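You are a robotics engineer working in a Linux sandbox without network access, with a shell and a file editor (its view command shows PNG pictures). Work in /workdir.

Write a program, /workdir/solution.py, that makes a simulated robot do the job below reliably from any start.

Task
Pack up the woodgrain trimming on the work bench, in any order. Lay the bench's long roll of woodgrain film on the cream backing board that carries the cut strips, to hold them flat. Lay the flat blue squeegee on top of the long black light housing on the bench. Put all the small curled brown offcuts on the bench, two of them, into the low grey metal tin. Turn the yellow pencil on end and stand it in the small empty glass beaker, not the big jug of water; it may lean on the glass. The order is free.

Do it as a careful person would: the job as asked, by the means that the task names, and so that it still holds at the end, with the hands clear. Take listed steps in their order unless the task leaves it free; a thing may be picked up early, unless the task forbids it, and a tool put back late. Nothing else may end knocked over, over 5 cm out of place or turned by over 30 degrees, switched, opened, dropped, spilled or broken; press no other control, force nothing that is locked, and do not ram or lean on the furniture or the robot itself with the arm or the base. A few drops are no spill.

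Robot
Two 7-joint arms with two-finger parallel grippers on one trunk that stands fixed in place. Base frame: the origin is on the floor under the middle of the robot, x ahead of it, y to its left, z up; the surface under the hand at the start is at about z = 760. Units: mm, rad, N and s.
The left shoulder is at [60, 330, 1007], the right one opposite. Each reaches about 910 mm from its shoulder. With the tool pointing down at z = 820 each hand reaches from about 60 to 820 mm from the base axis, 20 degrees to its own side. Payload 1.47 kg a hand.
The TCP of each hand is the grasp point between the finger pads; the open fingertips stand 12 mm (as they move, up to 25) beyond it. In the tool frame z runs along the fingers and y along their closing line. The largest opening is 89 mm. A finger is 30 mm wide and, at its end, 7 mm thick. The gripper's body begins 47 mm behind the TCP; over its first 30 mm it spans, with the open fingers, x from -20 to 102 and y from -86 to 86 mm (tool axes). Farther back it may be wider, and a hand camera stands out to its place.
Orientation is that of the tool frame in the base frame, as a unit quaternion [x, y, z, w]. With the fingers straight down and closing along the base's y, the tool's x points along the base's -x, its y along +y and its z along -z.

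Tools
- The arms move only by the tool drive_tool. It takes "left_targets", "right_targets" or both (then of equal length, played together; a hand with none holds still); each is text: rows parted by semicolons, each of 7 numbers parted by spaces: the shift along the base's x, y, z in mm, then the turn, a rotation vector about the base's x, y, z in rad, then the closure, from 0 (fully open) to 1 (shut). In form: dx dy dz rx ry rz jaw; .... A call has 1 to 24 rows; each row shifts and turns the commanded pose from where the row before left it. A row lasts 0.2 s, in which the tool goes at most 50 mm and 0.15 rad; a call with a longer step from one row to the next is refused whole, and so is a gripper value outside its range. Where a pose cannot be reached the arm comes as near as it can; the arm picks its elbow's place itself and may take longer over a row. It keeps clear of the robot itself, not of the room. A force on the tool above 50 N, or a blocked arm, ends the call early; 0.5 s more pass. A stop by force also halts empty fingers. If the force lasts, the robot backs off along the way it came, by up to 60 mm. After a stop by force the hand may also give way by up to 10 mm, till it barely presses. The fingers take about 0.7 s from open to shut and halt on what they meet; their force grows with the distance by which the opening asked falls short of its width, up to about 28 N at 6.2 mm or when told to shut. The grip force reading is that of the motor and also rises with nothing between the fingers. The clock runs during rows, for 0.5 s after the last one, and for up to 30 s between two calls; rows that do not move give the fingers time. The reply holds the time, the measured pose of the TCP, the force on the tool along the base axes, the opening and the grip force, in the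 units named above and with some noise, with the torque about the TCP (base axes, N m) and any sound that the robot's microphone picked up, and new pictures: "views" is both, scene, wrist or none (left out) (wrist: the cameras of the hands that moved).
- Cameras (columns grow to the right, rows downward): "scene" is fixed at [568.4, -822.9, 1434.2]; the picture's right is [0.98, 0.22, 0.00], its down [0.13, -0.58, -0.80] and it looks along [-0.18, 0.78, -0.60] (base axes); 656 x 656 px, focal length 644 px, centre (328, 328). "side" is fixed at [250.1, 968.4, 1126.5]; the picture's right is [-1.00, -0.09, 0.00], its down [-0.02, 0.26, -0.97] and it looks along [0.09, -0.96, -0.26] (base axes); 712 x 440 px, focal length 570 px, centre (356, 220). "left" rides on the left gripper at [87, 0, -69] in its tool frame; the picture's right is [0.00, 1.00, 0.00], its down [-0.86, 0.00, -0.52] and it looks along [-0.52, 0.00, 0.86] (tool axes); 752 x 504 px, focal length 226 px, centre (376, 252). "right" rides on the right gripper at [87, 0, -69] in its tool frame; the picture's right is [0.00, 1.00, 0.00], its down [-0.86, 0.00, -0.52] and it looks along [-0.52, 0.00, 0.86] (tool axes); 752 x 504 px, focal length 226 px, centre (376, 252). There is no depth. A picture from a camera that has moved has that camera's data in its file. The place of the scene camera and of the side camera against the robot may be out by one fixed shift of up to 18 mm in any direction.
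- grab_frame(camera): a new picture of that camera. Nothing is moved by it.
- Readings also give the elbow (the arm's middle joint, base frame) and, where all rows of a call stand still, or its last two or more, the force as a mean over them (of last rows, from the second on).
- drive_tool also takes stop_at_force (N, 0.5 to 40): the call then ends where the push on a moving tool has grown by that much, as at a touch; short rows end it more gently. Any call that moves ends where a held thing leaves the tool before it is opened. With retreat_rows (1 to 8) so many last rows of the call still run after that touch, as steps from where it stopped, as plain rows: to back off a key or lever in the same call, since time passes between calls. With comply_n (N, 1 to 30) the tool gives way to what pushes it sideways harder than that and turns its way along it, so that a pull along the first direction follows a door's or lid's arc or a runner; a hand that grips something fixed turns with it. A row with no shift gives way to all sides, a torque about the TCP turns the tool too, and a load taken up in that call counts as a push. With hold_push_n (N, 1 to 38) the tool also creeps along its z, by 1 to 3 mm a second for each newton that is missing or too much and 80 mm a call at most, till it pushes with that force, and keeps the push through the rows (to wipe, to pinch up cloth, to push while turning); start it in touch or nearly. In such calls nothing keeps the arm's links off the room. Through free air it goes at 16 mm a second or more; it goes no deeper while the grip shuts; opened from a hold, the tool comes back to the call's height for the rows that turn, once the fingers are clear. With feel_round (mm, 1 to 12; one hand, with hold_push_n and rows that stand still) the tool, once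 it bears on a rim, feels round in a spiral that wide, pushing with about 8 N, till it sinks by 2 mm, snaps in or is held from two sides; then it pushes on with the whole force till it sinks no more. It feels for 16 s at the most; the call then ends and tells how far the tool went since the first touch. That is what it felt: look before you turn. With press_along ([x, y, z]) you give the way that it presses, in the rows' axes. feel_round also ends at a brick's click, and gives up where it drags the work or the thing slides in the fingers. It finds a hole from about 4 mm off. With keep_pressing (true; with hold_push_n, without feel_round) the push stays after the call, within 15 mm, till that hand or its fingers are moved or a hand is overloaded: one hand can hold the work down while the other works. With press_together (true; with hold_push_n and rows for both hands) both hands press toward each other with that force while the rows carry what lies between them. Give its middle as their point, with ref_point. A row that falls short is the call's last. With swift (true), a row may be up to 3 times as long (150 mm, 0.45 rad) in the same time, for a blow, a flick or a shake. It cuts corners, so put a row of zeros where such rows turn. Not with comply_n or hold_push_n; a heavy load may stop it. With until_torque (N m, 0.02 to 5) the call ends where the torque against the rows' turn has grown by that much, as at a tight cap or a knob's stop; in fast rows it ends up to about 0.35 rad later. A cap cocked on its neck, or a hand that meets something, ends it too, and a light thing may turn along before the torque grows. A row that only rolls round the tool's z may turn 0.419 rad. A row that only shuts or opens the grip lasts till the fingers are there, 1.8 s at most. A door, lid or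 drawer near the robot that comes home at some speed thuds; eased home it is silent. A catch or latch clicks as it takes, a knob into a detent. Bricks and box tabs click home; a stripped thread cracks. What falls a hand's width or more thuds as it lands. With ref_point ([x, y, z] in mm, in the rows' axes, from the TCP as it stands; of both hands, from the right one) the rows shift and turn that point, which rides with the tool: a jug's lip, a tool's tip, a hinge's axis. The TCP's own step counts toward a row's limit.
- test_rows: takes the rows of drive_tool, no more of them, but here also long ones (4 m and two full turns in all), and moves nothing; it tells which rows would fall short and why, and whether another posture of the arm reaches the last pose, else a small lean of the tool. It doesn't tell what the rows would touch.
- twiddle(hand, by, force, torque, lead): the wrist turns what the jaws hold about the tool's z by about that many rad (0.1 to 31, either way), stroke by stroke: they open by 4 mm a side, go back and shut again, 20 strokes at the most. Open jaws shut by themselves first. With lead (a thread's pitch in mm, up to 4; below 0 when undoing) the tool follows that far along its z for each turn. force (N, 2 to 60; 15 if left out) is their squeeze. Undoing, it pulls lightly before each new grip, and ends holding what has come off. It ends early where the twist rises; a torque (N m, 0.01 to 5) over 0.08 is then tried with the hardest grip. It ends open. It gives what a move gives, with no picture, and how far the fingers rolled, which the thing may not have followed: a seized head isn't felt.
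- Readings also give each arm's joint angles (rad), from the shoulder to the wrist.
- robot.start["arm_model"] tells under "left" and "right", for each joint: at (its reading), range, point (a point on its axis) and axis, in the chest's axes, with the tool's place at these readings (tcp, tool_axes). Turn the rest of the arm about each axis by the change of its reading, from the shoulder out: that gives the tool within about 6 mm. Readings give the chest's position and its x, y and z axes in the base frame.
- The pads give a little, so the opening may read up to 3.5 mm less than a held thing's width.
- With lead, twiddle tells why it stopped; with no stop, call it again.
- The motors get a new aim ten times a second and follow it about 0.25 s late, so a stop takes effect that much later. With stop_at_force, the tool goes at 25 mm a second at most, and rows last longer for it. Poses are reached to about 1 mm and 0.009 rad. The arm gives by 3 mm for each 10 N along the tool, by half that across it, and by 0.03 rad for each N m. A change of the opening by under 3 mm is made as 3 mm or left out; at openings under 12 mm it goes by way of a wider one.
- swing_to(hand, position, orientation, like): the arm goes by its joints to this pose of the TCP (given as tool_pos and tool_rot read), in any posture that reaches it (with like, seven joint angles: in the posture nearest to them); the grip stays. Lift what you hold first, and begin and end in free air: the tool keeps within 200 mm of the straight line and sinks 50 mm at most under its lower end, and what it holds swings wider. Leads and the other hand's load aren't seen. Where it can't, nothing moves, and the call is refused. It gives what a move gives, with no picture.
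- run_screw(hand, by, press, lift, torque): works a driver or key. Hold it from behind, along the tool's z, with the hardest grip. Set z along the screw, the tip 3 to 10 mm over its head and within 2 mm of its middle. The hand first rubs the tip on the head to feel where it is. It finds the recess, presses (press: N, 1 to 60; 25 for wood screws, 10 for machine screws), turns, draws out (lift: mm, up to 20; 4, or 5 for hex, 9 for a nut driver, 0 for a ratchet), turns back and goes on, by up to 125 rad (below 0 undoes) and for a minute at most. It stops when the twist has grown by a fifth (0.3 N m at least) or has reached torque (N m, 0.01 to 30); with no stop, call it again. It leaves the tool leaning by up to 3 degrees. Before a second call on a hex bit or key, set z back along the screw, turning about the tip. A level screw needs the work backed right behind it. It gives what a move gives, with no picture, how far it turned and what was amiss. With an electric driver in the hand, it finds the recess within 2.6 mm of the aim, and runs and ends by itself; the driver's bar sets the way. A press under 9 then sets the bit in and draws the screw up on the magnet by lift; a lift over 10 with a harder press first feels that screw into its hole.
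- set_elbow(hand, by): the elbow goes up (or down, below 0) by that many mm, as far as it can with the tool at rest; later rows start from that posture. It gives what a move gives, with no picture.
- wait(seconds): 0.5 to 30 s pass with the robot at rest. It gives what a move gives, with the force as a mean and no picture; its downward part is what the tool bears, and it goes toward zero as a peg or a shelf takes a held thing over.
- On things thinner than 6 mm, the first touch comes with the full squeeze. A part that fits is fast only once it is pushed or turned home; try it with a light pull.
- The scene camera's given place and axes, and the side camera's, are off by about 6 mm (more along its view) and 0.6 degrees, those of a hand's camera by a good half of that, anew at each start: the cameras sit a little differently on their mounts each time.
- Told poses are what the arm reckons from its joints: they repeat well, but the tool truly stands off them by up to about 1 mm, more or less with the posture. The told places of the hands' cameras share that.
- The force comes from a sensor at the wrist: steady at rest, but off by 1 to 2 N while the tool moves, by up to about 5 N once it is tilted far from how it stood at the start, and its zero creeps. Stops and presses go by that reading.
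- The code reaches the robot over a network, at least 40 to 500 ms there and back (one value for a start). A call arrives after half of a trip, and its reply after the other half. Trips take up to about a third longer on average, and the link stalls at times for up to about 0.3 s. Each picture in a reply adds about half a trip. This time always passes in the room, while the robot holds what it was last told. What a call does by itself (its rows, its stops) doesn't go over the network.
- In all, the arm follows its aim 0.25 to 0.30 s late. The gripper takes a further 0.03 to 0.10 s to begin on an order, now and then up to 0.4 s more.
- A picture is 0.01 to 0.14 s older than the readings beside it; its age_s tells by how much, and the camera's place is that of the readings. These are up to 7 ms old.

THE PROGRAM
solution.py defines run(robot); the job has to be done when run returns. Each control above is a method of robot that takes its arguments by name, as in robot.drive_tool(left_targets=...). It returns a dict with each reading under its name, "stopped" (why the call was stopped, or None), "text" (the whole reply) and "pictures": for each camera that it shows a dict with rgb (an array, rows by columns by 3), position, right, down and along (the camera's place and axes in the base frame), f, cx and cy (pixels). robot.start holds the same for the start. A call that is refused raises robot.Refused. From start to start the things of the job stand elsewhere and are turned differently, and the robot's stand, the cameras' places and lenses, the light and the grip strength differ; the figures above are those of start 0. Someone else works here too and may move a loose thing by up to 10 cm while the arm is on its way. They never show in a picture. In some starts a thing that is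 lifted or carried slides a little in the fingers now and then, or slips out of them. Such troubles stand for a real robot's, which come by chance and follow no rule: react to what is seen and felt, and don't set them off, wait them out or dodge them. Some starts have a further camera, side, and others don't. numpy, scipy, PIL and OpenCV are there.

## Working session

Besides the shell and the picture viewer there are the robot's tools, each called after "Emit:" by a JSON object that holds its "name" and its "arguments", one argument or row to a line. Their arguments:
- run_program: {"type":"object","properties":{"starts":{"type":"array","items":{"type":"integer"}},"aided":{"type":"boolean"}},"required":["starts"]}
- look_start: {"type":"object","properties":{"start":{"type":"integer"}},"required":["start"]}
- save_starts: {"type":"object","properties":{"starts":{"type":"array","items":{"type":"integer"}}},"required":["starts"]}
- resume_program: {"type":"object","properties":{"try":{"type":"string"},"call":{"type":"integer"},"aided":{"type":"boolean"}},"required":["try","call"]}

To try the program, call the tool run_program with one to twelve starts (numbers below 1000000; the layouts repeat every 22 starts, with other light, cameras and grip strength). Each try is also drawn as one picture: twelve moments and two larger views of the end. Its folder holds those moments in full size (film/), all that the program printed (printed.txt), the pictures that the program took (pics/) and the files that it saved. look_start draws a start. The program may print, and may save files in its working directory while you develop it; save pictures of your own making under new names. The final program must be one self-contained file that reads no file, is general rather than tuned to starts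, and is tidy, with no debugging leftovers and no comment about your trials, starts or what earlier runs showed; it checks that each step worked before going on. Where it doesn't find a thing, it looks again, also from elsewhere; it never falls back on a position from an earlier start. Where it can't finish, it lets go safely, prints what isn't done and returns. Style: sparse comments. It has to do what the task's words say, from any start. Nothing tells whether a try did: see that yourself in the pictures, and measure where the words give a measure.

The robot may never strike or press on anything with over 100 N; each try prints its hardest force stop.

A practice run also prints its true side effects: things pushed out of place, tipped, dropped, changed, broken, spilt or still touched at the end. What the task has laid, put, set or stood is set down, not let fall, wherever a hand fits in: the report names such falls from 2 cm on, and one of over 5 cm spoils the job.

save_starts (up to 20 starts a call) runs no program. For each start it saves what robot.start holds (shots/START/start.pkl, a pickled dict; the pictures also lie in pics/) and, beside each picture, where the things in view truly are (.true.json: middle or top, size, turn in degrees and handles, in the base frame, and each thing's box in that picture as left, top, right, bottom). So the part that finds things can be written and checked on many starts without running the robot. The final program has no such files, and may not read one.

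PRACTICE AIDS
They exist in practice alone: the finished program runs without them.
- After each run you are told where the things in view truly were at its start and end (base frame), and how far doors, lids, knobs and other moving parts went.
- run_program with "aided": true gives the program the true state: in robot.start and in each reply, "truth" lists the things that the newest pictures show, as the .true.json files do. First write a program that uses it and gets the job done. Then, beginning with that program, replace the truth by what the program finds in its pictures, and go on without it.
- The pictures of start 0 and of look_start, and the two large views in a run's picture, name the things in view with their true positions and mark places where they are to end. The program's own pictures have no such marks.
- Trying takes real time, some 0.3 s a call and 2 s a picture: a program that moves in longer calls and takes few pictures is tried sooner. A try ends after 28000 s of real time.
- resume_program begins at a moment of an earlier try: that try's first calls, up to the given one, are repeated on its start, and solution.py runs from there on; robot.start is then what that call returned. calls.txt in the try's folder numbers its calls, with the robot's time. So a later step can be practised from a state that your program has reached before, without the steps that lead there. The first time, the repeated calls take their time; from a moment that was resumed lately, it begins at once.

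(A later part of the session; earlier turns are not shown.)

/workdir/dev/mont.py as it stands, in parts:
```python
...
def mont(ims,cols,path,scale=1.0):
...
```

View /workdir/dev/m0.jpg

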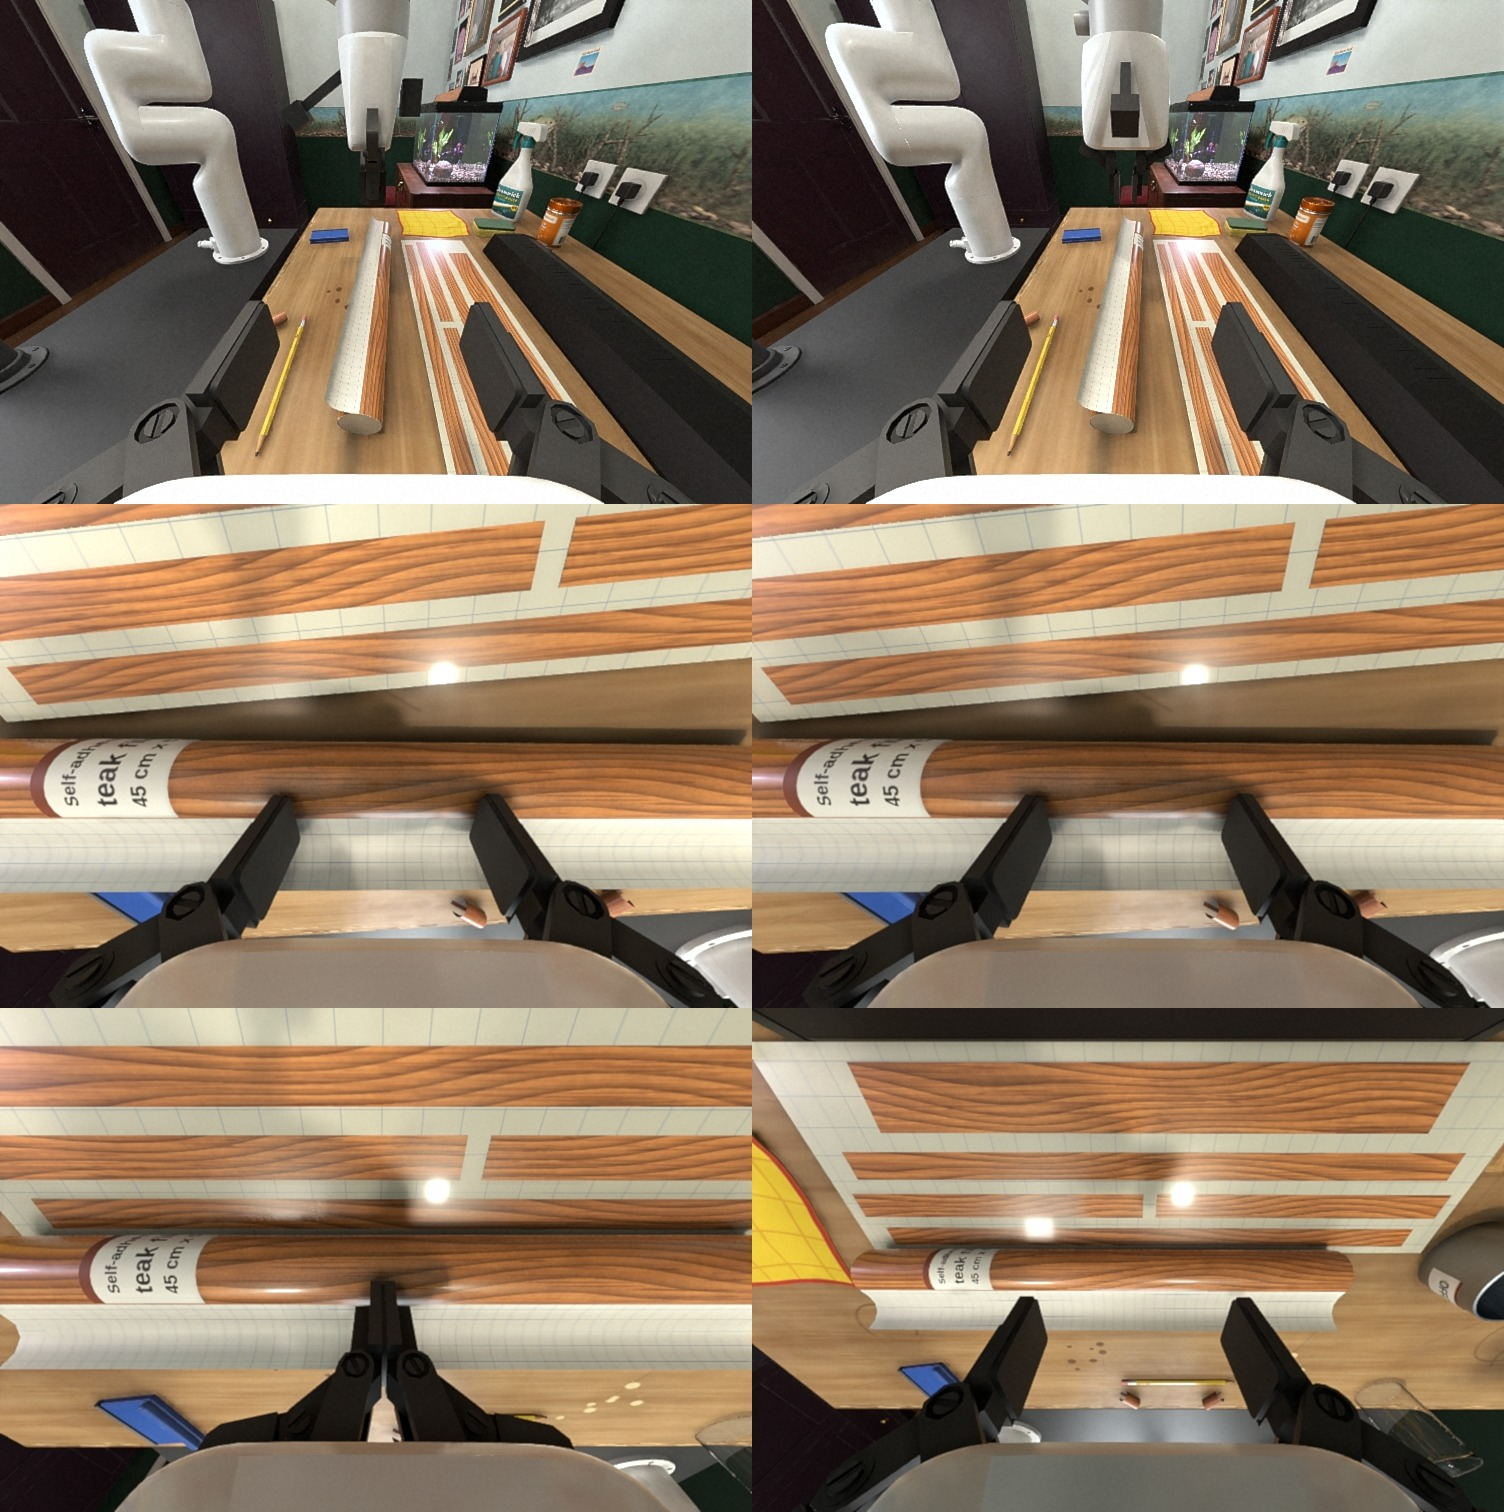

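```bash
cd /workdir && df -h . | tail -1 && free -g | head -2 && mkdir -p dev/src && cat > dev/src/a_head.py <<'E'
"""Pack up the woodgrain trimming: roll, squeegee, two offcuts and the pencil.

Things are found with the hand cameras by fitting their known shapes to colour evidence.
A tool pose is (x, y, z, heading, tilt) in mm and degrees: the heading is where the hand's
camera side points, and a positive tilt leans the fingers that way.
"""
import itertools
from dataclasses import dataclass, replace

import cv2
import numpy as np
from scipy.optimize import least_squares
from scipy.spatial.transform import Rotation

BENCH = 760.0
TRAVEL_Z = 1000.0
FULL_GAP = 88.8
PAD_HALF = 14.7

# length, width, height
SIZE = {
    'board': (560, 160, 4.5),
    'housing': (460, 120, 50),
    'tin': (84, 84, 50),
    'beaker': (71, 71, 95),
    'roll': (450, 42, 42),
    'squeegee': (100, 70, 16),
    'offcut': (32, 17, 17),
    'pencil': (172, 7.5, 7.5),
}
ROUND = ('tin', 'beaker')
HOME = {'roll': 'board', 'squeegee': 'housing', 'offcut': 'tin', 'pencil': 'beaker'}


class Setback(Exception):
    """A step did not work out; it can be tried again after a new look."""


def wrap(angle, period=360.0):
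    return (angle + period / 2) % period - period / 2


def direction(heading):
    return np.array([np.cos(np.radians(heading)), np.sin(np.radians(heading)), 0.0])


def bearing(vector):
    return np.degrees(np.arctan2(vector[1], vector[0]))


def tool_axes(pose):
    level, up = direction(pose[3]), np.array([0.0, 0.0, 1.0])
    cos, sin = np.cos(np.radians(pose[4])), np.sin(np.radians(pose[4]))
    x, z = cos * level + sin * up, sin * level - cos * up
    return np.column_stack([x, [level[1], -level[0], 0.0], z])


def pose_for(tool_point, target, heading, tilt):
    """The pose that brings a point of the tool frame to the target."""
    pose = np.array([0.0, 0.0, 0.0, heading, tilt])
    pose[:3] = target - tool_axes(pose) @ tool_point
    return pose


def at_height(pose, z):
    return np.array([pose[0], pose[1], z, pose[3], pose[4]])


def raised(pose, by):
    return at_height(pose, pose[2] + by)


def between(start, end, step, turn):
    change = end - start
    count = max(np.linalg.norm(change[:3]) / step, np.hypot(change[3], change[4]) / turn, 1)
    return np.linspace(start, end, int(np.ceil(count)) + 1)[1:]


def tip_reach(gap):
    return np.interp(gap, [0, 13, 27, 44, 67, 78, 89], [24.6, 25.3, 25.4, 24.0, 19.7, 16.6, 12.6])


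@dataclass(eq=False)
class Thing:
    kind: str
    x: float
    y: float
    yaw: float = 0.0
    z: float = BENCH
    quality: float = 0.0

    @property
    def foot(self):
        return np.array([self.x, self.y, self.z])

    @property
    def top(self):
        return self.z + SIZE[self.kind][2]

    @property
    def axes(self):
        return np.column_stack([direction(self.yaw), direction(self.yaw + 90), [0, 0, 1]])

    def local(self, points):
        return (points - self.foot) @ self.axes

    def world(self, points):
        return np.asarray(points) @ self.axes.T + self.foot

    def outside(self, points):
        """Level distance of points from the outline, negative inside."""
        length, width, _ = SIZE[self.kind]
        flat = np.abs(self.local(points)[..., :2])
        if self.kind in ROUND:
            return np.linalg.norm(flat, axis=-1) - length / 2
        over = flat - [length / 2, width / 2]
        return np.linalg.norm(np.maximum(over, 0), axis=-1) + np.minimum(over.max(axis=-1), 0)

    def distance(self, points):
        side, above = self.outside(points), points[..., 2] - self.top
        return (np.hypot(np.maximum(side, 0), np.maximum(above, 0))
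                + np.minimum(np.maximum(side, above), 0))

    def shift_from(self, other):
        """How far any part of it lies from where the other sighting has it."""
        turn = 0 if self.kind in ROUND else np.radians(abs(wrap(self.yaw - other.yaw, 180)))
        return np.hypot(self.x - other.x, self.y - other.y) + turn * SIZE[self.kind][0] / 2
E
cat > dev/src/c_arm.py <<'E'


class Arm:
    def __init__(self, robot, name):
        self.robot, self.name = robot, name
        self.side = 1 if name == 'left' else -1
        start = robot.start
        self.shoulder = np.add(start['chest position'], start['arm_model'][name]['point'][1])
        self.camera = Camera(name)
        self.gap = FULL_GAP
        self.held = None
        self.note(start, -180.0 * self.side)

    def note(self, reply, near_heading):
        self.axes = Rotation.from_quat(reply[self.name + '_tool_rot']).as_matrix()
        heading = np.degrees(np.arctan2(self.axes[0, 1], -self.axes[1, 1]))
        tilt = np.degrees(np.arctan2(self.axes[2, 0], -self.axes[2, 2]))
        heading = near_heading + wrap(heading - near_heading)
        self.pose = np.array([*reply[self.name + '_tool_pos'], heading, tilt])
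        self.opening = reply[self.name + '_opening']
        self.force = np.array(reply[self.name + '_ft_force'])
        self.torque = np.array(reply[self.name + '_ft_torque'])

    def outward(self, point):
        return bearing(np.asarray(point)[:2] - self.shoulder[:2])

    def unwound(self, pose):
        """The same pose, with the heading that the last joint can turn to."""
        outward = self.outward(pose)
        return np.array([*pose[:3], outward + wrap(pose[3] - outward), pose[4]])

    def wrist(self, pose):
        along = tool_axes(pose)[:, 2]
        behind = pose[:3] - 247 * along
        out = behind - self.shoulder
        out -= along * (out @ along)
        return behind - 76 * out / max(np.linalg.norm(out), 1e-6)

    def strain(self, pose):
        """A cost that grows as the arm nears the ends of its reach or of its last joint."""
        span = np.linalg.norm(self.wrist(pose) - self.shoulder)
        if not 150 < span < 636:
            return np.inf
        twist = abs(pose[3] - self.outward(pose))
        return (max(span - 600, 0) + max(220 - span, 0)) / 3 + max(twist - 100, 0) / 4

    def rows(self, poses):
        place, axes, rows = self.pose[:3], self.axes, []
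        for pose in poses:
            turn = Rotation.from_matrix(tool_axes(pose) @ axes.T).as_rotvec()
            values = [*(pose[:3] - place), *turn, 1 - self.gap / FULL_GAP]
            rows.append(' '.join(f'{value:.5f}' for value in values))
            place, axes = pose[:3], tool_axes(pose)
        return {self.name + '_targets': ';'.join(rows)}

    def reaches(self, path):
        legs = zip([self.pose, *path], path)
        poses = np.vstack([between(a, b, 1000, 50) for a, b in legs])
        try:
            return 'fall short' not in self.robot.test_rows(**self.rows(poses))['text']
        except self.robot.Refused:
            return False

    def drive(self, poses, **options):
        reply = self.robot.drive_tool(**self.rows(poses), **options)
        self.note(reply, (self.pose[3] + poses[-1][3]) / 2)
        if self.held and not self.holding():
            kind, self.held = self.held.kind, None
            raise Setback(f'the {kind} slipped out of the fingers')
        return reply['stopped']

    def holding(self):
        return abs(self.opening - SIZE[self.held.kind][1]) < 4.5

    def go(self, *path, step=40):
        for goal in path:
            while True:
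                poses = between(self.pose, goal, step, step / 6)
                stopped = self.drive(poses[:24])
                miss = self.pose - poses[:24][-1]
                if stopped or np.linalg.norm(miss[:3]) > 8 or np.abs(miss[3:]).max() > 4:
                    raise Setback(f'the {self.name} arm did not arrive ({stopped})')
                if len(poses) <= 24:
                    break

    def feel(self, goal, force):
        """Go slowly till the goal or a touch; returns how far above the goal it ends."""
        distance = np.linalg.norm(goal[:3] - self.pose[:3])
        self.drive(between(self.pose, goal, max(3, distance / 23), 5), stop_at_force=force)
        return self.pose[2] - goal[2]

    def grip(self, gap):
        self.gap = float(np.clip(gap, 0, FULL_GAP))
        self.drive([self.pose])

    def rest(self, seconds=0.5):
        self.note(self.robot.wait(seconds=seconds), self.pose[3])

    def look(self):
        picture = self.robot.grab_frame(camera=self.name)['pictures'][self.name]
        return View(self.camera, picture, self.pose[:3], self.axes, self.opening)

    def spheres(self, pose, gap, load=None):
        """The hand, its wrist and its load as rows of x, y, z and radius."""
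        tip = tip_reach(gap)
        parts = [(x, side * (gap / 2 + out), tip - back, radius)
                 for side in (-1, 1) for x in (-11.5, -4, 4, 11.5)
                 for out, back, radius in ((3.5, 3.5, 3.5), (6, 22, 6.5), (7, 40, 8))]
        parts += [(0, side * y, z, radius) for side in (-1, 1)
                  for y, z, radius in ((gap / 3 + 38, -52, 17), (22, -75, 30), (12, -115, 36))]
        parts += [(-40, 0, -104, 28), (87, 0, -72, 24), (55, 0, -108, 18),
                  (0, 0, -155, 45), (0, 0, -205, 55)]
        parts = np.vstack([parts, load]) if load is not None else np.array(parts)
        parts[:, :3] = parts[:, :3] @ tool_axes(pose).T + pose[:3]
        return np.vstack([parts, [*self.wrist(pose), 60]])


def clearance(spheres, things):
    gaps = [(thing.distance(spheres[:, :3]) - spheres[:, 3]).min() for thing in things]
    return min(gaps, default=np.inf)


@dataclass
class Hold:
    """How a thing sits in the hand: its middle in the tool frame, and the tool's tilt
    at which it lies level."""
    kind: str
    middle: np.ndarray
    tilt: float

    def point(self, along, up=0.0):
        cos, sin = np.cos(np.radians(self.tilt)), np.sin(np.radians(self.tilt))
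        return self.middle + along * np.array([cos, 0, sin]) + up * np.array([sin, 0, -cos])

    @property
    def foot(self):
        return self.point(0, -SIZE[self.kind][2] / 2)

    @property
    def spheres(self):
        length, width, height = SIZE[self.kind]
        reach = (length - height) / 2
        return np.array([[*(self.point(along) + [0, across, 0]), height / 2]
                         for along in np.linspace(-reach, reach, 2 + int(length / 30))
                         for across in {(height - width) / 2, 0, (width - height) / 2}])
E
cat > dev/src/d_plan.py <<'E'


# Ways to take each thing, as (cost, value): the tool's tilt, how far behind the
# thing's middle it is gripped, and the opening with which the fingers come down.
TILTS = {'roll': [(0, 0)],
         'squeegee': [(0, 0), (8, 15), (14, 25), (22, 35), (36, 45)],
         'offcut': [(0, 0), (25, 20)],
         'pencil': [(0, 32), (8, 45), (12, 18)]}
GRIP_POINTS = {'roll': [(0, 0), (20, 20), (20, -20)],
               'squeegee': [(0, 0), (8, 12)],
               'offcut': [(0, 0), (10, 8), (10, -8)],
               'pencil': [(0, 52), (6, 64), (10, 38)]}
OPENINGS = {'roll': [(0, 80), (8, 62)],
            'squeegee': [(0, FULL_GAP), (10, 81)],
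            'offcut': [(0, 44), (8, 29)],
            'pencil': [(0, 34), (8, 20)]}
TIP_HEIGHT = {'roll': 7.0, 'squeegee': 0.7, 'offcut': 1.5, 'pencil': 0.3}
HOVER = {'roll': 130, 'squeegee': 75, 'offcut': 70, 'pencil': 75}
SET_DOWN_FORCE = {'roll': 10, 'squeegee': 4, 'offcut': 3, 'pencil': 3}
PENCIL_LEAN = 16.0


@dataclass
class Grasp:
    arm: Arm
    tilt: float
    behind: float
    gap: float
    heading: float

    def on(self, thing):
        """The tool's pose for gripping the thing, and the hold that results."""
        heading = self.heading + wrap(thing.yaw - self.heading, 180)
        tilt = np.radians(self.tilt)
        corner = np.array([-PAD_HALF, 0, tip_reach(SIZE[thing.kind][1])])
        patch = min(PAD_HALF, 2 / max(np.tan(tilt), 1e-6))
        target = thing.foot - (self.behind + patch) * direction(heading)
        target[2] += TIP_HEIGHT[thing.kind]
        pose = pose_for(corner, target, heading, self.tilt)
        middle = (thing.foot + [0, 0, SIZE[thing.kind][2] / 2] - pose[:3]) @ tool_axes(pose)
        return pose, Hold(thing.kind, middle, self.tilt)


@dataclass
class Drop:
    cost: float
    pose: np.ndarray
    hover: np.ndarray


def drops(arm, hold, home):
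    """Poses from which the held thing can be let go on or in its home."""
    outward = arm.outward(home.foot)
    found = []

    def add(cost, point, target, heading, tilt, rise):
        pose = arm.unwound(pose_for(point, target, heading, tilt))
        hover = raised(pose, rise)
        found.append(Drop(cost + max(arm.strain(pose), arm.strain(hover)), pose, hover))

    if home.kind == 'board':
        for flip in (0, 180):
            add(0, hold.foot, home.world([0, 0, SIZE['board'][2]]), home.yaw + flip, hold.tilt, 14)
    elif home.kind == 'housing':
        across = outward + wrap(home.yaw + 90 - outward, 180)
        turns = [(0, across - 90), (0, across + 90), (3, across), (5, outward)]
        for along, (cost, heading) in itertools.product((0, 40, -40, 80, -80, 125, -125), turns):
            target = home.world([along, 0, SIZE['housing'][2]])
            add(cost + abs(along) / 6, hold.foot, target, heading, hold.tilt, 35)
    elif home.kind == 'tin':
        for tilt, turn in [(0, 0), (0, 60), (0, -60), (8, 0), (15, 0), (22, 0)]:
            slope = np.tan(np.radians(tilt))
            floor = 5 + 40 * slope
            corner = np.array([-PAD_HALF, 0, tip_reach(17)])
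            target = home.foot + [0, 0, floor] + (18 * slope - PAD_HALF) * direction(outward + turn)
            add(tilt + abs(turn) / 30, corner, target, outward + turn, tilt, 68 - floor)
    elif home.kind == 'beaker':
        middle = bearing(np.array([420.0, 60.0]) - home.foot[:2])
        for turn in (0, 25, -25, 50, -50):
            target = home.foot + [0, 0, 5] + 13 * direction(middle + turn)
            tip = hold.point(SIZE['pencil'][0] / 2)
            add(abs(turn) / 8, tip, target, middle + turn, hold.tilt - 90 + PENCIL_LEAN, 112)
    else:
        add(0, hold.foot, home.foot, home.yaw, hold.tilt, 20)
        add(0, hold.foot, home.foot, home.yaw + 180, hold.tilt, 20)
    return sorted((drop for drop in found if np.isfinite(drop.cost)), key=lambda drop: drop.cost)
E
cat > dev/src/e_job.py <<'E'


class Job:
    def __init__(self, robot):
        self.robot = robot
        self.arms = [Arm(robot, 'left'), Arm(robot, 'right')]
        self.eyes = Eyes()
        self.fixtures = {}
        self.loose = []
        self.placed = []

    def others(self, *left_out):
        things = [*self.fixtures.values(), *self.loose, *self.placed]
        return [thing for thing in things if all(thing is not other for other in left_out)]

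    # Moving about

    def way_to(self, arm, goal):
        """A path for the empty hand: up, over at a safe height and down."""
        if np.linalg.norm(goal[:2] - arm.pose[:2]) < 40 and np.abs(goal - arm.pose)[3:].max() < 20:
            return [goal]
        path = [at_height(goal, max(goal[2], TRAVEL_Z))]
        if arm.pose[2] < TRAVEL_Z - 15:
            back = max(np.linalg.norm(arm.wrist(at_height(arm.pose, TRAVEL_Z)) - arm.shoulder) - 590, 0)
            up = at_height(arm.pose, TRAVEL_Z)
            up[:3] -= back * direction(arm.outward(arm.pose))
            path.insert(0, up)
        return path + [goal] * int(goal[2] < TRAVEL_Z)

    def station(self, arm, x, y, z, heading):
        arm.go(*self.way_to(arm, arm.unwound(np.array([x, y, z, heading, 0.0]))))

    def park(self, arm):
        if arm.pose[1] * arm.side < 600 or arm.pose[2] < 1060:
            self.station(arm, 260, 630 * arm.side, 1080, 0)

    def take_over(self, arm):
        for other in self.arms:
            if other is not arm:
                self.park(other)

    # Looking

    def survey(self):
        views = []
        for arm in self.arms:
            self.take_over(arm)
            for x, y, heading in ((400, 90, -160), (560, 60, -90), (340, 290, 0)):
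                self.station(arm, x, y * arm.side, 1030, heading * arm.side)
                views.append(arm.look())
        return views

    # Planning

    def grasps(self, thing, home):
        """Ways to take the thing that are clear of its neighbours, cheapest first."""
        kind, others, found = thing.kind, self.others(thing), []
        choices = itertools.product(self.arms, (0, 180), TILTS[kind], GRIP_POINTS[kind], OPENINGS[kind])
        for arm, flip, *picked in choices:
            costs, values = zip(*picked)
            heading = arm.unwound([*thing.foot, thing.yaw + flip, 0])[3]
            grasp = Grasp(arm, *values, heading)
            pose, hold = grasp.on(thing)
            strain = max(arm.strain(pose), arm.strain(raised(pose, HOVER[kind])))
            ends = drops(arm, hold, home) if np.isfinite(strain) else []
            room = clearance(arm.spheres(pose, grasp.gap), others) if ends else -1
            if room > 0:
                cost = sum(costs) + strain + ends[0].cost + 5 * max(8 - room, 0)
                found.append((cost + abs(arm.pose[1]) / 200, grasp, ends))
        return [entry[1:] for entry in sorted(found, key=lambda entry: entry[0])]

    def choose(self, thing, home):
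        tried = set()
        for grasp, ends in self.grasps(thing, home):
            key = (grasp.arm.name, grasp.heading, grasp.tilt)
            if key in tried:
                continue
            tried.add(key)
            self.take_over(grasp.arm)
            pose, _ = grasp.on(thing)
            there = self.way_to(grasp.arm, raised(pose, HOVER[thing.kind])) + [pose, raised(pose, 50)]
            for drop in ends[:3]:
                if grasp.arm.reaches(there + [drop.hover, drop.pose]):
                    return grasp
        return None

    def route(self, arm, goal, home):
        """The lowest clear way for the held thing to the goal, bent round what is in between."""
        load, others, best = arm.held.spheres, self.others(), (np.inf, None)
        board = self.fixtures['board']
        sideways = direction(bearing(goal - arm.pose) + 90)
        far = np.linalg.norm(goal[:2] - arm.pose[:2]) > 150
        for bend, lift in itertools.product((0, 70, -70, 140, -140) if far else (0,), range(0, 200, 12)):
            if lift + abs(bend) / 6 >= best[0]:
                continue
            first = raised(arm.pose, lift)
            last = at_height(goal, max(goal[2], first[2]))
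            path = [first, last]
            if bend:
                path.insert(1, (first + last) / 2 + [*(bend * sideways), 0, 0])
            poses = np.vstack([between(a, b, 20, 10) for a, b in zip(path, path[1:])])
            spheres = np.vstack([arm.spheres(pose, arm.opening, load) for pose in poses])
            room = min(clearance(spheres, others), (spheres[:, 2] - spheres[:, 3]).min() - BENCH)
            if room < 11 or not np.isfinite(max(arm.strain(pose) for pose in path)):
                continue
            cost = lift + abs(bend) / 6 + 100 * np.mean(poses[:, 0] < board.x - 300)
            if arm.held.kind in ('offcut', 'pencil'):
                cost += 150 * np.mean(board.outside(poses[:, :3]) < 30)
            if cost < best[0]:
                best = (cost, path)
        return best[1]

    # Picking and placing

    def pick(self, thing, home):
        grasp = self.choose(thing, home)
        if grasp is None:
            return None
        arm = grasp.arm
        arm.gap = FULL_GAP
        pose, hold = grasp.on(thing)
        arm.go(*self.way_to(arm, raised(pose, HOVER[thing.kind])))
        self.confirm(thing, arm.look(), 25)
        pose, hold = grasp.on(thing)
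        arm.gap = grasp.gap
        arm.go(raised(pose, SIZE[thing.kind][2] + 12), step=25)
        self.confirm(thing, arm.look(), 12)
        pose, hold = grasp.on(thing)
        arm.go(raised(pose, SIZE[thing.kind][2] + 4), step=10)
        if arm.feel(pose, 4) > 4:
            raise Setback(f'the fingers met something above the {thing.kind}')
        arm.grip(SIZE[thing.kind][1] - 8)
        arm.held = hold
        if not arm.holding():
            arm.held = None
            raise Setback(f'the fingers closed to {arm.opening:.0f} mm on the {thing.kind}')
        self.loose.remove(thing)
        arm.go(raised(arm.pose, 16), step=6)
        return arm

    def carry(self, arm, home):
        for drop in drops(arm, arm.held, home)[:8]:
            goal = drop.hover.copy()
            if home.kind == 'beaker':
                goal[:3] += 80 * direction(goal[3])
            path = self.route(arm, goal, home)
            if path and arm.reaches(path + [at_height(drop.pose, path[-1][2]), drop.pose]):
                arm.go(*path[int(path[0][2] - arm.pose[2] < 1):], step=25)
                return drop
        raise Setback(f'no way to the {home.kind}')

    def place(self, arm, home):
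        kind = arm.held.kind
        drop = self.carry(arm, home)
        arm.look()
        arm.go(at_height(drop.pose, arm.pose[2]), step=20)
        short = arm.feel(raised(drop.pose, -3 if home.kind not in ROUND else 0), SET_DOWN_FORCE[kind])
        print('short', kind, short)
        arm.look()
        arm.held = None
        arm.grip(SIZE[kind][1] + {'offcut': 7, 'pencil': 18}.get(kind, 30))
        arm.rest()
        if kind == 'pencil':
            away = arm.pose.copy()
            away[:3] -= 60 * arm.axes[:, 2]
            arm.go(away, raised(away, 60), step=15)
        else:
            arm.go(raised(arm.pose, HOVER[kind]), step=15)
        arm.grip(FULL_GAP)
        arm.look()
E
cat > dev/src/aided.py <<'E'

class Camera:
    def __init__(s,name): s.name=name
class View:
    def __init__(s,camera,picture,tcp,axes,opening): pass
class Eyes: pass
def confirm(self,thing,view,tol):
    c=[t for t in truth_things() if t.kind==thing.kind]
    t=min(c,key=lambda t:t.shift_from(thing))
    d=t.shift_from(thing)
    thing.x,thing.y,thing.yaw=t.x,t.y,t.yaw
    if d>tol: raise Setback(f'{thing.kind} moved by {d:.0f}')
Job.confirm=confirm
def run(robot):
    job=Job(robot)
    job.survey()
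    def refresh():
        T=truth_things()
        job.fixtures={t.kind:t for t in T if t.kind in HOME.values()}
        job.loose=[];job.placed=[]
        for t in T:
            if t.kind in HOME:
                (job.placed if job.fixtures[HOME[t.kind]].outside(t.foot)<0 else job.loose).append(t)
        job.loose.sort(key=lambda t:list(HOME).index(t.kind))
    for k in range(12):
        refresh()
        if not job.loose: break
        t=job.loose[0]
        try:
            arm=job.pick(t,job.fixtures[HOME[t.kind]])
            if arm is None: print('NO PLAN',t); TRUTH.pop(t.key); continue
            arm.look()
            job.place(arm,job.fixtures[HOME[t.kind]])
        except Setback as e:
            print('SETBACK',e)
            for arm in job.arms:
                if arm.pose[2]<990:
                    if arm.held: return
                    arm.grip(max(arm.gap,arm.opening+10)); arm.go(*job.way_to(arm,at_height(arm.pose,1000))); arm.grip(FULL_GAP); arm.look()
    for arm in job.arms: job.park(arm)
    job.survey()
E
cat > dev/src/hooks.py <<'E'

import pickle as _pk, time as _tm
NAMES={'roll of teak film':'roll','waxed backing board':'board','felt-edged squeegee':'squeegee','bare light housing':'housing','curled offcut':'offcut','scrap tin':'tin','pencil':'pencil','lab beaker':'beaker'}
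TRUTH={}
def to_thing(t):
    k=NAMES[t['name']]; x,y,_=t['centre']; yaw=t['yaw']
    if k=='offcut': yaw+=90
    if k=='roll':
        x+=5*np.sin(np.radians(yaw)); y-=5*np.cos(np.radians(yaw))
    return Thing(k,x,y,yaw,BENCH if t['foot_top_z'][0]<763 else t['foot_top_z'][0])
def truth_things():
    out=[]
    for key,t in TRUTH.items():
        th=to_thing(t); th.key=key; out.append(th)
    return out
class Spy:
    def __init__(s,r):
        s.r=r; s.start=r.start; s.Refused=r.Refused; s.last=r.start; s.pics=[]; s.n=0; s.t=0; s.f=open('trace.txt','w')
        s.absorb(r.start,'start',{})
    def absorb(s,r,name,kw):
        if 'time_s' in r: s.last=r; s.t=r['time_s']
        T=[t for t in (r.get('truth') or []) if t['name'] in NAMES]
        offs=[t for t in T if t['name']=='curled offcut']
        new={t['name']:t for t in T if t['name']!='curled offcut'}
        if len(offs)==2:
            if 'o0' in TRUTH and 'o1' in TRUTH:
                d=lambda a,b:np.linalg.norm(np.subtract(a['centre'],b['centre']))
                if min(d(offs[0],TRUTH['o1']),d(offs[1],TRUTH['o0']))<min(d(offs[0],TRUTH['o0']),d(offs[1],TRUTH['o1'])): offs=offs[::-1]
            new['o0'],new['o1']=offs
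        elif len(offs)==1:
            ks=[k for k in('o0','o1') if k in TRUTH]
            k=min(ks,key=lambda k:np.linalg.norm(np.subtract(TRUTH[k]['centre'],offs[0]['centre']))) if ks else 'o0'
            if ks and np.linalg.norm(np.subtract(TRUTH[k]['centre'],offs[0]['centre']))>2 and len(ks)==2:
                hp=[np.array(s.last[h+'_tool_pos']) for h in('left','right')]
                k=getattr(s,'moving',k)
            new[k]=offs[0]
        ch=''
        for k,t in new.items():
            o=TRUTH.get(k)
            if o is not None and (np.linalg.norm(np.subtract(o['centre'],t['centre']))>1.5 or abs(wrap(o['yaw']-t['yaw']))>1.5 or abs(o['tilt']-t['tilt'])>1.5):
                ch+=f" | {NAMES[t['name']]} {t['centre']} y{t['yaw']} t{t['tilt']}"
                if k in('o0','o1'): s.moving=k
            TRUTH[k]=t
        h='left' if 'left_targets' in kw else 'right' if 'right_targets' in kw else kw.get('camera','')
        line=f'{s.n} {s.t:.1f} {name} {h}'
        if name=='drive_tool':
            R=Rotation.from_quat(r[h+'_tool_rot']).as_matrix()
            line+=f" {r[h+'_tool_pos']} h{np.degrees(np.arctan2(R[0,1],-R[1,1])):.0f} t{np.degrees(np.arctan2(R[2,0],-R[2,2])):.0f} o{r[h+'_opening']} F{r[h+'_ft_force']} T{r[h+'_ft_torque']} q{np.round(r[h+'_joint angles'],1).tolist()}"
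            if r['stopped']: line+=' STOP '+r['stopped'][:150]
            extra=[k for k in r if 'sound' in k or 'micro' in k or 'heard' in k]
            for k in extra: line+=f' {k}: {r[k]}'
        if name=='test_rows': line+=' '+r['text'][:200]
        if name=='grab_frame': line+=f' pic{len(s.pics)}'
        print(line+ch,file=s.f,flush=True)
        for c,p in (r.get('pictures') or {}).items():
            if c in('left','right'):
                q=dict(p); q['rgb']=cv2.imencode('.png',p['rgb'],[cv2.IMWRITE_PNG_COMPRESSION,1])[1]
                s.pics.append(dict(cam=c,pic=q,call=s.n,t=s.t,truth=r.get('truth'),known=dict(TRUTH),pos=s.last[c+'_tool_pos'],rot=s.last[c+'_tool_rot'],opening=s.last[c+'_opening']))
    def __getattr__(s,name):
        def f(**kw):
            s.n+=1
            r=getattr(s.r,name)(**kw); s.absorb(r,name,kw); return r
        return f
_run=run
_print=print
def run(robot):
    spy=Spy(robot)
    def p(*a,**k):
        if 'file' in k: return _print(*a,**k)
        _print(*a); _print('#',*a,file=spy.f,flush=True)
    globals()['print']=p
    try: _run(spy)
    finally: _pk.dump(spy.pics,open('pics.pkl','wb'))
E
cd dev/src && cat a_head.py c_arm.py d_plan.py e_job.py aided.py hooks.py > ../../solution.py && python3 -c "import ast;ast.parse(open('../../solution.py').read())"
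```

```text
/dev/vda        252G  1.7G   80G   3% /
               total        used        free      shared  buff/cache   available
Mem:               3           0           3           0           0           3
```

Emit:
{"name": "run_program", "arguments": {
  "starts": [0],
  "aided": true
}}

```text
start 0: the program ran to its end; ended at 274 s after 180 calls; force stops 0; side effects: release board was pushed out of place; spare housing was pushed out of place; picture: runs/005_start0/film.png
truly, at the start (base frame, mm): roll of teak film middle [403.0, 154.0, 794.0], turned 85.0 degrees; waxed backing board middle [550.0, 70.0, 762.0], turned -90.0 degrees; felt-edged squeegee middle [280.0, 374.0, 768.0], turned -171.0 degrees; bare light housing middle [724.0, 70.0, 785.0], turned -90.0 degrees; curled offcut middle [248.0, 73.0, 768.0], turned 134.0 degrees; scrap tin middle [509.0, -279.0, 785.0], turned -126.0 degrees; curled offcut middle [246.0, -62.0, 768.0], turned -127.0 degrees; pencil middle [290.0, 0.0, 764.0], turned -90.0 degrees; lab beaker middle [252.0, -331.0, 807.0], turned 50.0 degrees; narrow woodgrain strip middle [487.0, 70.0, 764.0], turned -90.0 degrees; short woodgrain strip middle [518.0, 207.0, 764.0], turned -90.0 degrees; long woodgrain strip middle [552.0, 70.0, 764.0], turned -90.0 degrees; short woodgrain strip middle [518.0, -67.0, 764.0], turned -90.0 degrees; wide woodgrain strip middle [598.0, 70.0, 764.0], turned -90.0 degrees
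truly, at the end (base frame, mm): roll of teak film middle [696.0, 24.0, 784.0], turned 90.0 degrees; waxed backing board middle [648.0, 26.0, 762.0], turned -90.0 degrees; felt-edged squeegee middle [788.0, 55.0, 817.0], turned -21.0 degrees; bare light housing middle [790.0, 54.0, 785.0], turned -90.0 degrees; curled offcut middle [510.0, -280.0, 772.0], turned 97.0 degrees; scrap tin middle [509.0, -279.0, 785.0], turned -126.0 degrees; curled offcut middle [507.0, -259.0, 772.0], turned -85.0 degrees; pencil middle [251.0, -348.0, 839.0], turned -104.0 degrees; lab beaker middle [252.0, -331.0, 807.0], turned 50.0 degrees; teaspoon middle [550.0, -390.0, 767.0], turned -12.0 degrees; measuring jug middle [550.0, -525.0, 832.0], turned -90.0 degrees; short woodgrain strip middle [616.0, -111.0, 764.0], turned -90.0 degrees
truly, parts that move: kitchen scale tare button slides from 0 (shut) to 2 (open) mm: -0 at the start, -0 to -0 on the way, -0 at the end; conditioner pump slides from 0 (shut) to 13 (open) mm: -0 at the start, -0 to -0 on the way, -0 at the end
short roll 18.235294117647072
short roll 1.835294117647095
short squeegee 2.599490185920672
short offcut -0.1285714285713766
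short offcut 17.371428571428623
short pencil 1.5748952983830122
```

```bash
cd /workdir; sed -n 14,62p runs/005_start0/trace.txt | cut -c1-330
```

```text
13 27.6 drive_tool right [560.4, -61.2, 1030.5] h90 t-0 o88.8 F[-0.3, -0.5, -0.1] T[0.07, -0.07, 0.0] q[0.8, 0.3, -0.4, 1.5, 0.1, 1.4, -1.2]
14 27.6 grab_frame right pic6
15 31.3 drive_tool right [340.1, -289.2, 1030.2] h-0 t0 o88.8 F[-0.1, -0.6, -0.3] T[0.09, -0.02, 0.0] q[0.6, -0.7, -0.3, 2.4, -0.2, 1.4, 0.4]
16 31.3 grab_frame right pic7
17 31.3 test_rows right every row is in reach
18 35.1 drive_tool right [408.3, 154.4, 1000.2] h85 t0 o88.8 F[0.1, -0.2, -0.1] T[0.03, 0.01, 0.0] q[1.0, 0.4, -0.1, 1.4, 0.0, 1.3, -0.6]
19 36.4 drive_tool right [407.8, 153.4, 920.6] h85 t-0 o88.8 F[0.2, -0.6, -0.4] T[0.08, 0.03, 0.0] q[1.0, 0.5, -0.1, 1.6, 0.0, 1.1, -0.6]
20 36.4 grab_frame right pic8
21 38.1 drive_tool right [408.2, 153.4, 845.9] h85 t0 o79.9 F[-0.2, -0.3, 0.2] T[0.05, -0.03, 0.0] q[1.0, 0.5, -0.1, 1.7, 0.0, 0.9, -0.6]
22 38.1 grab_frame right pic9
23 39.2 drive_tool right [408.5, 153.3, 837.2] h85 t-0 o79.9 F[0.4, -0.5, 0.1] T[0.06, 0.06, 0.01] q[1.0, 0.6, -0.1, 1.7, 0.0, 0.9, -0.6]
24 43.1 drive_tool right [407.7, 153.8, 790.8] h85 t0 o79.9 F[0.0, -0.8, -0.4] T[0.12, -0.01, 0.0] q[1.0, 0.6, -0.1, 1.7, 0.1, 0.8, -0.6]
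25 43.9 drive_tool right [408.5, 153.7, 792.8] h85 t0 o43.6 F[0.3, -1.1, 3.0] T[0.08, -0.04, 0.04] q[1.0, 0.6, -0.1, 1.7, 0.1, 0.8, -0.6] | roll [407.0, 154.0, 795.0] y85.0 t10
26 45.2 drive_tool right [408.1, 153.0, 806.2] h85 t-0 o43.6 F[-0.1, -0.6, -3.7] T[0.08, -0.01, 0.0] q[1.0, 0.6, -0.1, 1.7, 0.1, 0.9, -0.6] | roll [406.0, 153.0, 809.0] y85.0 t10
27 45.2 grab_frame right pic10
28 45.2 test_rows right every row is in reach
29 47.6 drive_tool right [550.5, 69.9, 810.8] h90 t1 o41.2 F[-2.2, -1.7, 3.0] T[0.25, 0.05, 0.06] q[0.7, 0.7, -0.1, 1.5, 0.1, 0.9, -0.9] | roll [551.0, 76.0, 795.0] y90.0 t18 | board [644.0, 26.0, 762.0] y-90.0 t0 | housing [784.0, 54.0, 785.0] y-90.0 t0
30 47.6 grab_frame right pic11
31 48.6 drive_tool right [550.3, 69.9, 810.9] h90 t0 o41.2 F[0.3, -2.4, 3.0] T[0.43, -0.08, -0.21] q[0.7, 0.7, -0.1, 1.5, 0.1, 1.0, -0.9]
32 50.1 drive_tool right [550.1, 69.9, 810.9] h90 t0 o41.2 F[-0.9, -2.1, 1.3] T[0.41, -0.04, -0.02] q[0.7, 0.7, -0.1, 1.5, 0.1, 1.0, -0.9] STOP stopped in row 4 (right hand): the force on the tool changed by as much as was asked; the commanded pose now lies on the row's line, as far along as t
# short roll 18.235294117647072
33 50.1 grab_frame right pic12
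34 51.5 drive_tool right [549.6, 70.5, 810.6] h90 t-0 o71.9 F[-0.3, -0.5, 0.0] T[0.08, -0.04, 0.0] q[0.7, 0.7, -0.1, 1.5, 0.1, 1.0, -0.9]
35 52.6 wait 
36 55.1 drive_tool right [549.4, 70.3, 940.3] h90 t-0 o71.9 F[-0.4, -0.8, -0.5] T[0.11, -0.06, 0.0] q[0.7, 0.6, -0.1, 1.3, 0.0, 1.3, -0.9]
37 56.5 drive_tool right [549.5, 70.3, 940.3] h90 t-0 o88.8 F[0.0, -0.4, -0.2] T[0.06, -0.01, 0.0] q[0.7, 0.6, -0.1, 1.3, 0.0, 1.3, -0.9]
38 56.5 grab_frame right pic13
39 57.9 drive_tool right [536.0, 59.4, 1000.8] h90 t-0 o88.8 F[0.1, -0.3, 0.4] T[0.05, 0.0, -0.01] q[0.7, 0.5, -0.1, 1.2, 0.0, 1.4, -0.9]
40 63.1 drive_tool right [261.5, -629.0, 1080.2] h-0 t-0 o88.8 F[0.0, -0.7, -0.5] T[0.1, 0.0, 0.0] q[0.1, -0.6, -0.8, 2.1, -0.4, 1.5, -0.6]
41 63.1 test_rows left every row is in reach
42 67.4 drive_tool left [556.2, 74.3, 999.7] h-90 t-0 o88.8 F[-0.3, -0.1, 1.0] T[0.02, -0.05, 0.01] q[1.3, 0.5, -1.0, 1.6, 0.4, 1.3, -1.4]
43 68.5 drive_tool left [555.6, 76.6, 921.4] h-90 t0 o88.8 F[-0.3, -0.2, 0.2] T[0.01, -0.04, 0.0] q[1.3, 0.5, -1.0, 1.7, 0.5, 1.1, -1.4]
44 68.5 grab_frame left pic14
45 70.2 drive_tool left [556.7, 76.0, 845.2] h-90 t-0 o79.9 F[0.0, 0.2, 0.3] T[-0.03, 0.0, 0.0] q[1.2, 0.6, -0.9, 1.8, 0.6, 1.0, -1.5]
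46 70.2 grab_frame left pic15
47 71.2 drive_tool left [556.0, 76.6, 837.5] h-90 t-0 o79.9 F[0.2, -0.2, 0.3] T[0.03, 0.03, -0.01] q[1.2, 0.6, -0.9, 1.8, 0.6, 1.0, -1.5]
48 75.3 drive_tool left [555.2, 76.3, 790.3] h-90 t-0 o79.9 F[0.2, -0.3, -0.3] T[0.05, 0.03, 0.0] q[1.2, 0.7, -0.8, 1.8, 0.7, 0.9, -1.5]
49 76.7 drive_tool left [555.4, 75.5, 790.2] h-90 t0 o43.2 F[-1.7, -0.9, 0.0] T[-0.01, 0.03, -0.09] q[1.2, 0.7, -0.8, 1.8, 0.7, 0.9, -1.5] | roll [555.0, 75.0, 795.0] y90.0 t17 | board [648.0, 26.0, 762.0] y-90.0 t0 | housing [788.0, 54.0, 785.0] y-90.0 t0
50 77.9 drive_tool left [555.8, 76.0, 806.2] h-90 t0 o43.2 F[0.0, -0.4, -3.4] T[0.06, 0.01, -0.01] q[1.2, 0.7, -0.8, 1.8, 0.6, 0.9, -1.5] | roll [555.0, 75.0, 811.0] y90.0 t17
51 77.9 grab_frame left pic16
52 77.9 test_rows left every row is in reach
53 79.2 drive_tool left [555.4, 76.8, 818.7] h-90 t0 o43.2 F[0.1, -0.1, -4.0] T[0.0, 0.01, 0.0] q[1.2, 0.7, -0.9, 1.8, 0.6, 0.9, -1.5] | roll [555.0, 76.0, 824.0] y90.0 t17
54 80.8 drive_tool left [644.8, 25.2, 818.2] h-90 t-0 o43.2 F[-0.1, -0.1, -3.7] T[0.01, -0.03, 0.0] q[0.9, 1.0, -0.7, 1.2, 0.7, 1.2, -1.4] | roll [644.0, 24.0, 823.0] y90.0 t17
55 80.8 grab_frame left pic17
56 81.9 drive_tool left [643.6, 26.5, 818.0] h-90 t-0 o43.2 F[0.2, -0.1, -2.9] T[0.01, 0.02, 0.0] q[1.0, 1.0, -0.8, 1.3, 0.6, 1.2, -1.4]
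57 84.4 drive_tool left [643.9, 25.2, 794.5] h-90 t0 o43.2 F[-0.1, 0.4, 0.4] T[-0.17, -0.02, 0.01] q[0.9, 1.0, -0.7, 1.3, 0.7, 1.1, -1.4] | roll [643.0, 24.0, 800.0] y90.0 t17
# short roll 1.835294117647095
58 84.4 grab_frame left pic18
59 86.5 drive_tool left [643.9, 24.8, 793.6] h-90 t0 o71.6 F[-0.2, 0.0, 1.1] T[-0.02, 0.01, 0.01] q[0.9, 1.0, -0.7, 1.3, 0.7, 1.1, -1.4]
```

```bash
cd /workdir/dev; cat > runlib.py <<'E'
import pickle,cv2,numpy as np,glob
def pics(run):
    d=glob.glob(f'/workdir/runs/{int(run):03d}_*')[0]
    P=pickle.load(open(d+'/pics.pkl','rb'))
    for p in P: p['pic']['rgb']=cv2.imdecode(p['pic']['rgb'],1)
    return P
E
cat > show.py <<'E'
import sys
from runlib import *; from mont import *
P=pics(sys.argv[1]); ims=[]
idx=[int(a) for a in sys.argv[2].split(',')]
for i in idx:
    im=P[i]['pic']['rgb'].copy(); cv2.putText(im,str(i),(5,25),0,0.9,(0,255,0),2); ims.append(im)
mont(ims,int(sys.argv[3]) if len(sys.argv)>3 else 2,'m0.jpg',float(sys.argv[4]) if len(sys.argv)>4 else 1.0)
E
python3 show.py 5 9,10,11,12,16,17 3 0.7; ls ../runs/005_start0/film; sed -n 63,200p ../runs/005_start0/trace.txt | grep -E "\||STOP|#" | sed -e 's/q\[[^]]*\]//' -e 's/STOP.*along as t/STOP/' | cut -c1-230
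```

```text
00_0s.png
01_18s.png
02_36s.png
03_55s.png
04_75s.png
05_93s.png
06_110s.png
07_136s.png
08_163s.png
09_196s.png
10_233s.png
11_274s.png
79 115.4 drive_tool left [278.6, 374.4, 799.8] h-171 t25 o70.0 F[0.4, 0.4, -0.2] T[-0.07, 0.05, 0.02]  | squeegee [280.0, 375.0, 783.0] y-171.0 t0
82 121.4 drive_tool left [519.3, 223.5, 833.1] h90 t25 o70.0 F[0.1, 0.5, -0.1] T[-0.09, 0.0, -0.01]  | squeegee [520.0, 222.0, 817.0] y90.0 t0
83 126.8 drive_tool left [758.9, 72.2, 864.0] h-9 t25 o70.0 F[-0.1, 0.2, -0.4] T[-0.03, -0.02, -0.01]  | roll [696.0, 24.0, 784.0] y90.0 t121 | squeegee [757.0, 72.0, 848.0] y-9.0 t0 | housing [790.0, 54.0, 785.0] y-90.0 t0
84 128.1 drive_tool left [788.7, 53.0, 869.3] h-20 t25 o70.0 F[-0.3, -0.2, -0.7] T[0.0, -0.06, 0.01]  | squeegee [787.0, 54.0, 853.0] y-21.0 t0
87 132.4 drive_tool left [789.1, 54.2, 833.6] h-21 t25 o70.0 F[0.1, -0.5, 1.8] T[0.11, 0.0, 0.01]  | squeegee [788.0, 55.0, 817.0] y-21.0 t0
# short squeegee 2.599490185920672
105 158.5 drive_tool right [247.7, 73.8, 801.7] h44 t-0 o16.5 F[0.1, -0.8, -0.4] T[0.13, 0.02, 0.0]  | offcut [248.0, 74.0, 784.0] y134.0 t1
108 163.1 drive_tool right [508.3, -279.3, 854.0] h6 t0 o16.5 F[-0.2, -0.6, 0.1] T[0.09, -0.02, -0.01]  | offcut [509.0, -280.0, 836.0] y96.0 t1
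111 169.2 drive_tool right [509.0, -279.2, 790.2] h7 t0 o16.5 F[0.0, -0.8, 0.0] T[0.12, -0.02, 0.01]  | offcut [509.0, -279.0, 773.0] y97.0 t1
# short offcut -0.1285714285713766
128 190.0 drive_tool right [246.2, -62.2, 802.3] h-37 t-0 o16.5 F[-0.2, -1.0, 0.1] T[0.15, -0.03, 0.0]  | offcut [246.0, -62.0, 784.0] y-127.0 t0
131 192.9 drive_tool right [466.4, -61.6, 827.2] h-15 t0 o16.5 F[-0.2, -0.7, -0.2] T[0.13, -0.02, 0.0]  | offcut [466.0, -61.0, 809.0] y-105.0 t1
132 196.1 drive_tool right [508.4, -279.5, 853.3] h6 t0 o16.5 F[-0.2, -0.8, -0.5] T[0.12, -0.02, 0.0]  | offcut [508.0, -280.0, 835.0] y-84.0 t0
135 201.4 drive_tool right [509.5, -279.0, 807.7] h7 t0 o16.5 F[0.1, -0.5, 1.0] T[0.07, 0.03, 0.0]  STOP stopped in row 17 (right hand): the force on the tool changed by as much as was asked; the commanded pose now lies on the row
# short offcut 17.371428571428623
137 203.0 drive_tool right [509.3, -279.0, 807.5] h7 t0 o24.4 F[0.3, -0.6, -0.1] T[0.09, 0.04, 0.0]  | offcut [510.0, -279.0, 772.0] y97.0 t0 | offcut [509.0, -275.0, 788.0] y-83.0 t18
139 206.0 drive_tool right [509.1, -278.9, 877.4] h7 t-0 o24.4 F[0.3, -0.7, -0.3] T[0.11, 0.05, 0.0]  | offcut [507.0, -259.0, 772.0] y-85.0 t50
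152 220.4 drive_tool right [289.5, -55.9, 805.1] h90 t32 o7.6 F[-0.9, -2.9, 0.3] T[0.33, -0.1, -0.06]  | pencil [290.0, 0.0, 779.0] y-90.0 t0
155 223.5 drive_tool right [427.3, -162.2, 913.4] h78 t-5 o7.6 F[0.5, -0.3, -0.4] T[0.06, 0.08, -0.01]  | pencil [433.0, -133.0, 859.0] y-101.0 t37
156 226.2 drive_tool right [283.0, -258.6, 1020.0] h66 t-42 o7.6 F[1.7, 1.0, -2.7] T[-0.34, 0.29, -0.11]  | pencil [279.0, -267.0, 959.0] y-110.0 t74
158 228.1 drive_tool right [251.3, -332.5, 1019.8] h67 t-42 o7.6 F[1.3, 1.0, -2.0] T[-0.28, 0.22, -0.09]  | pencil [248.0, -340.0, 958.0] y-111.0 t74
159 233.3 drive_tool right [251.2, -332.9, 910.1] h67 t-42 o7.6 F[1.2, 0.9, -2.1] T[-0.28, 0.22, -0.07]  | pencil [247.0, -341.0, 849.0] y-110.0 t74
# short pencil 1.5748952983830122
161 235.1 drive_tool right [251.2, -332.8, 910.2] h67 t-42 o25.1 F[1.3, 1.0, -2.0] T[-0.28, 0.23, -0.08]  | pencil [251.0, -348.0, 839.0] y-104.0 t67
```

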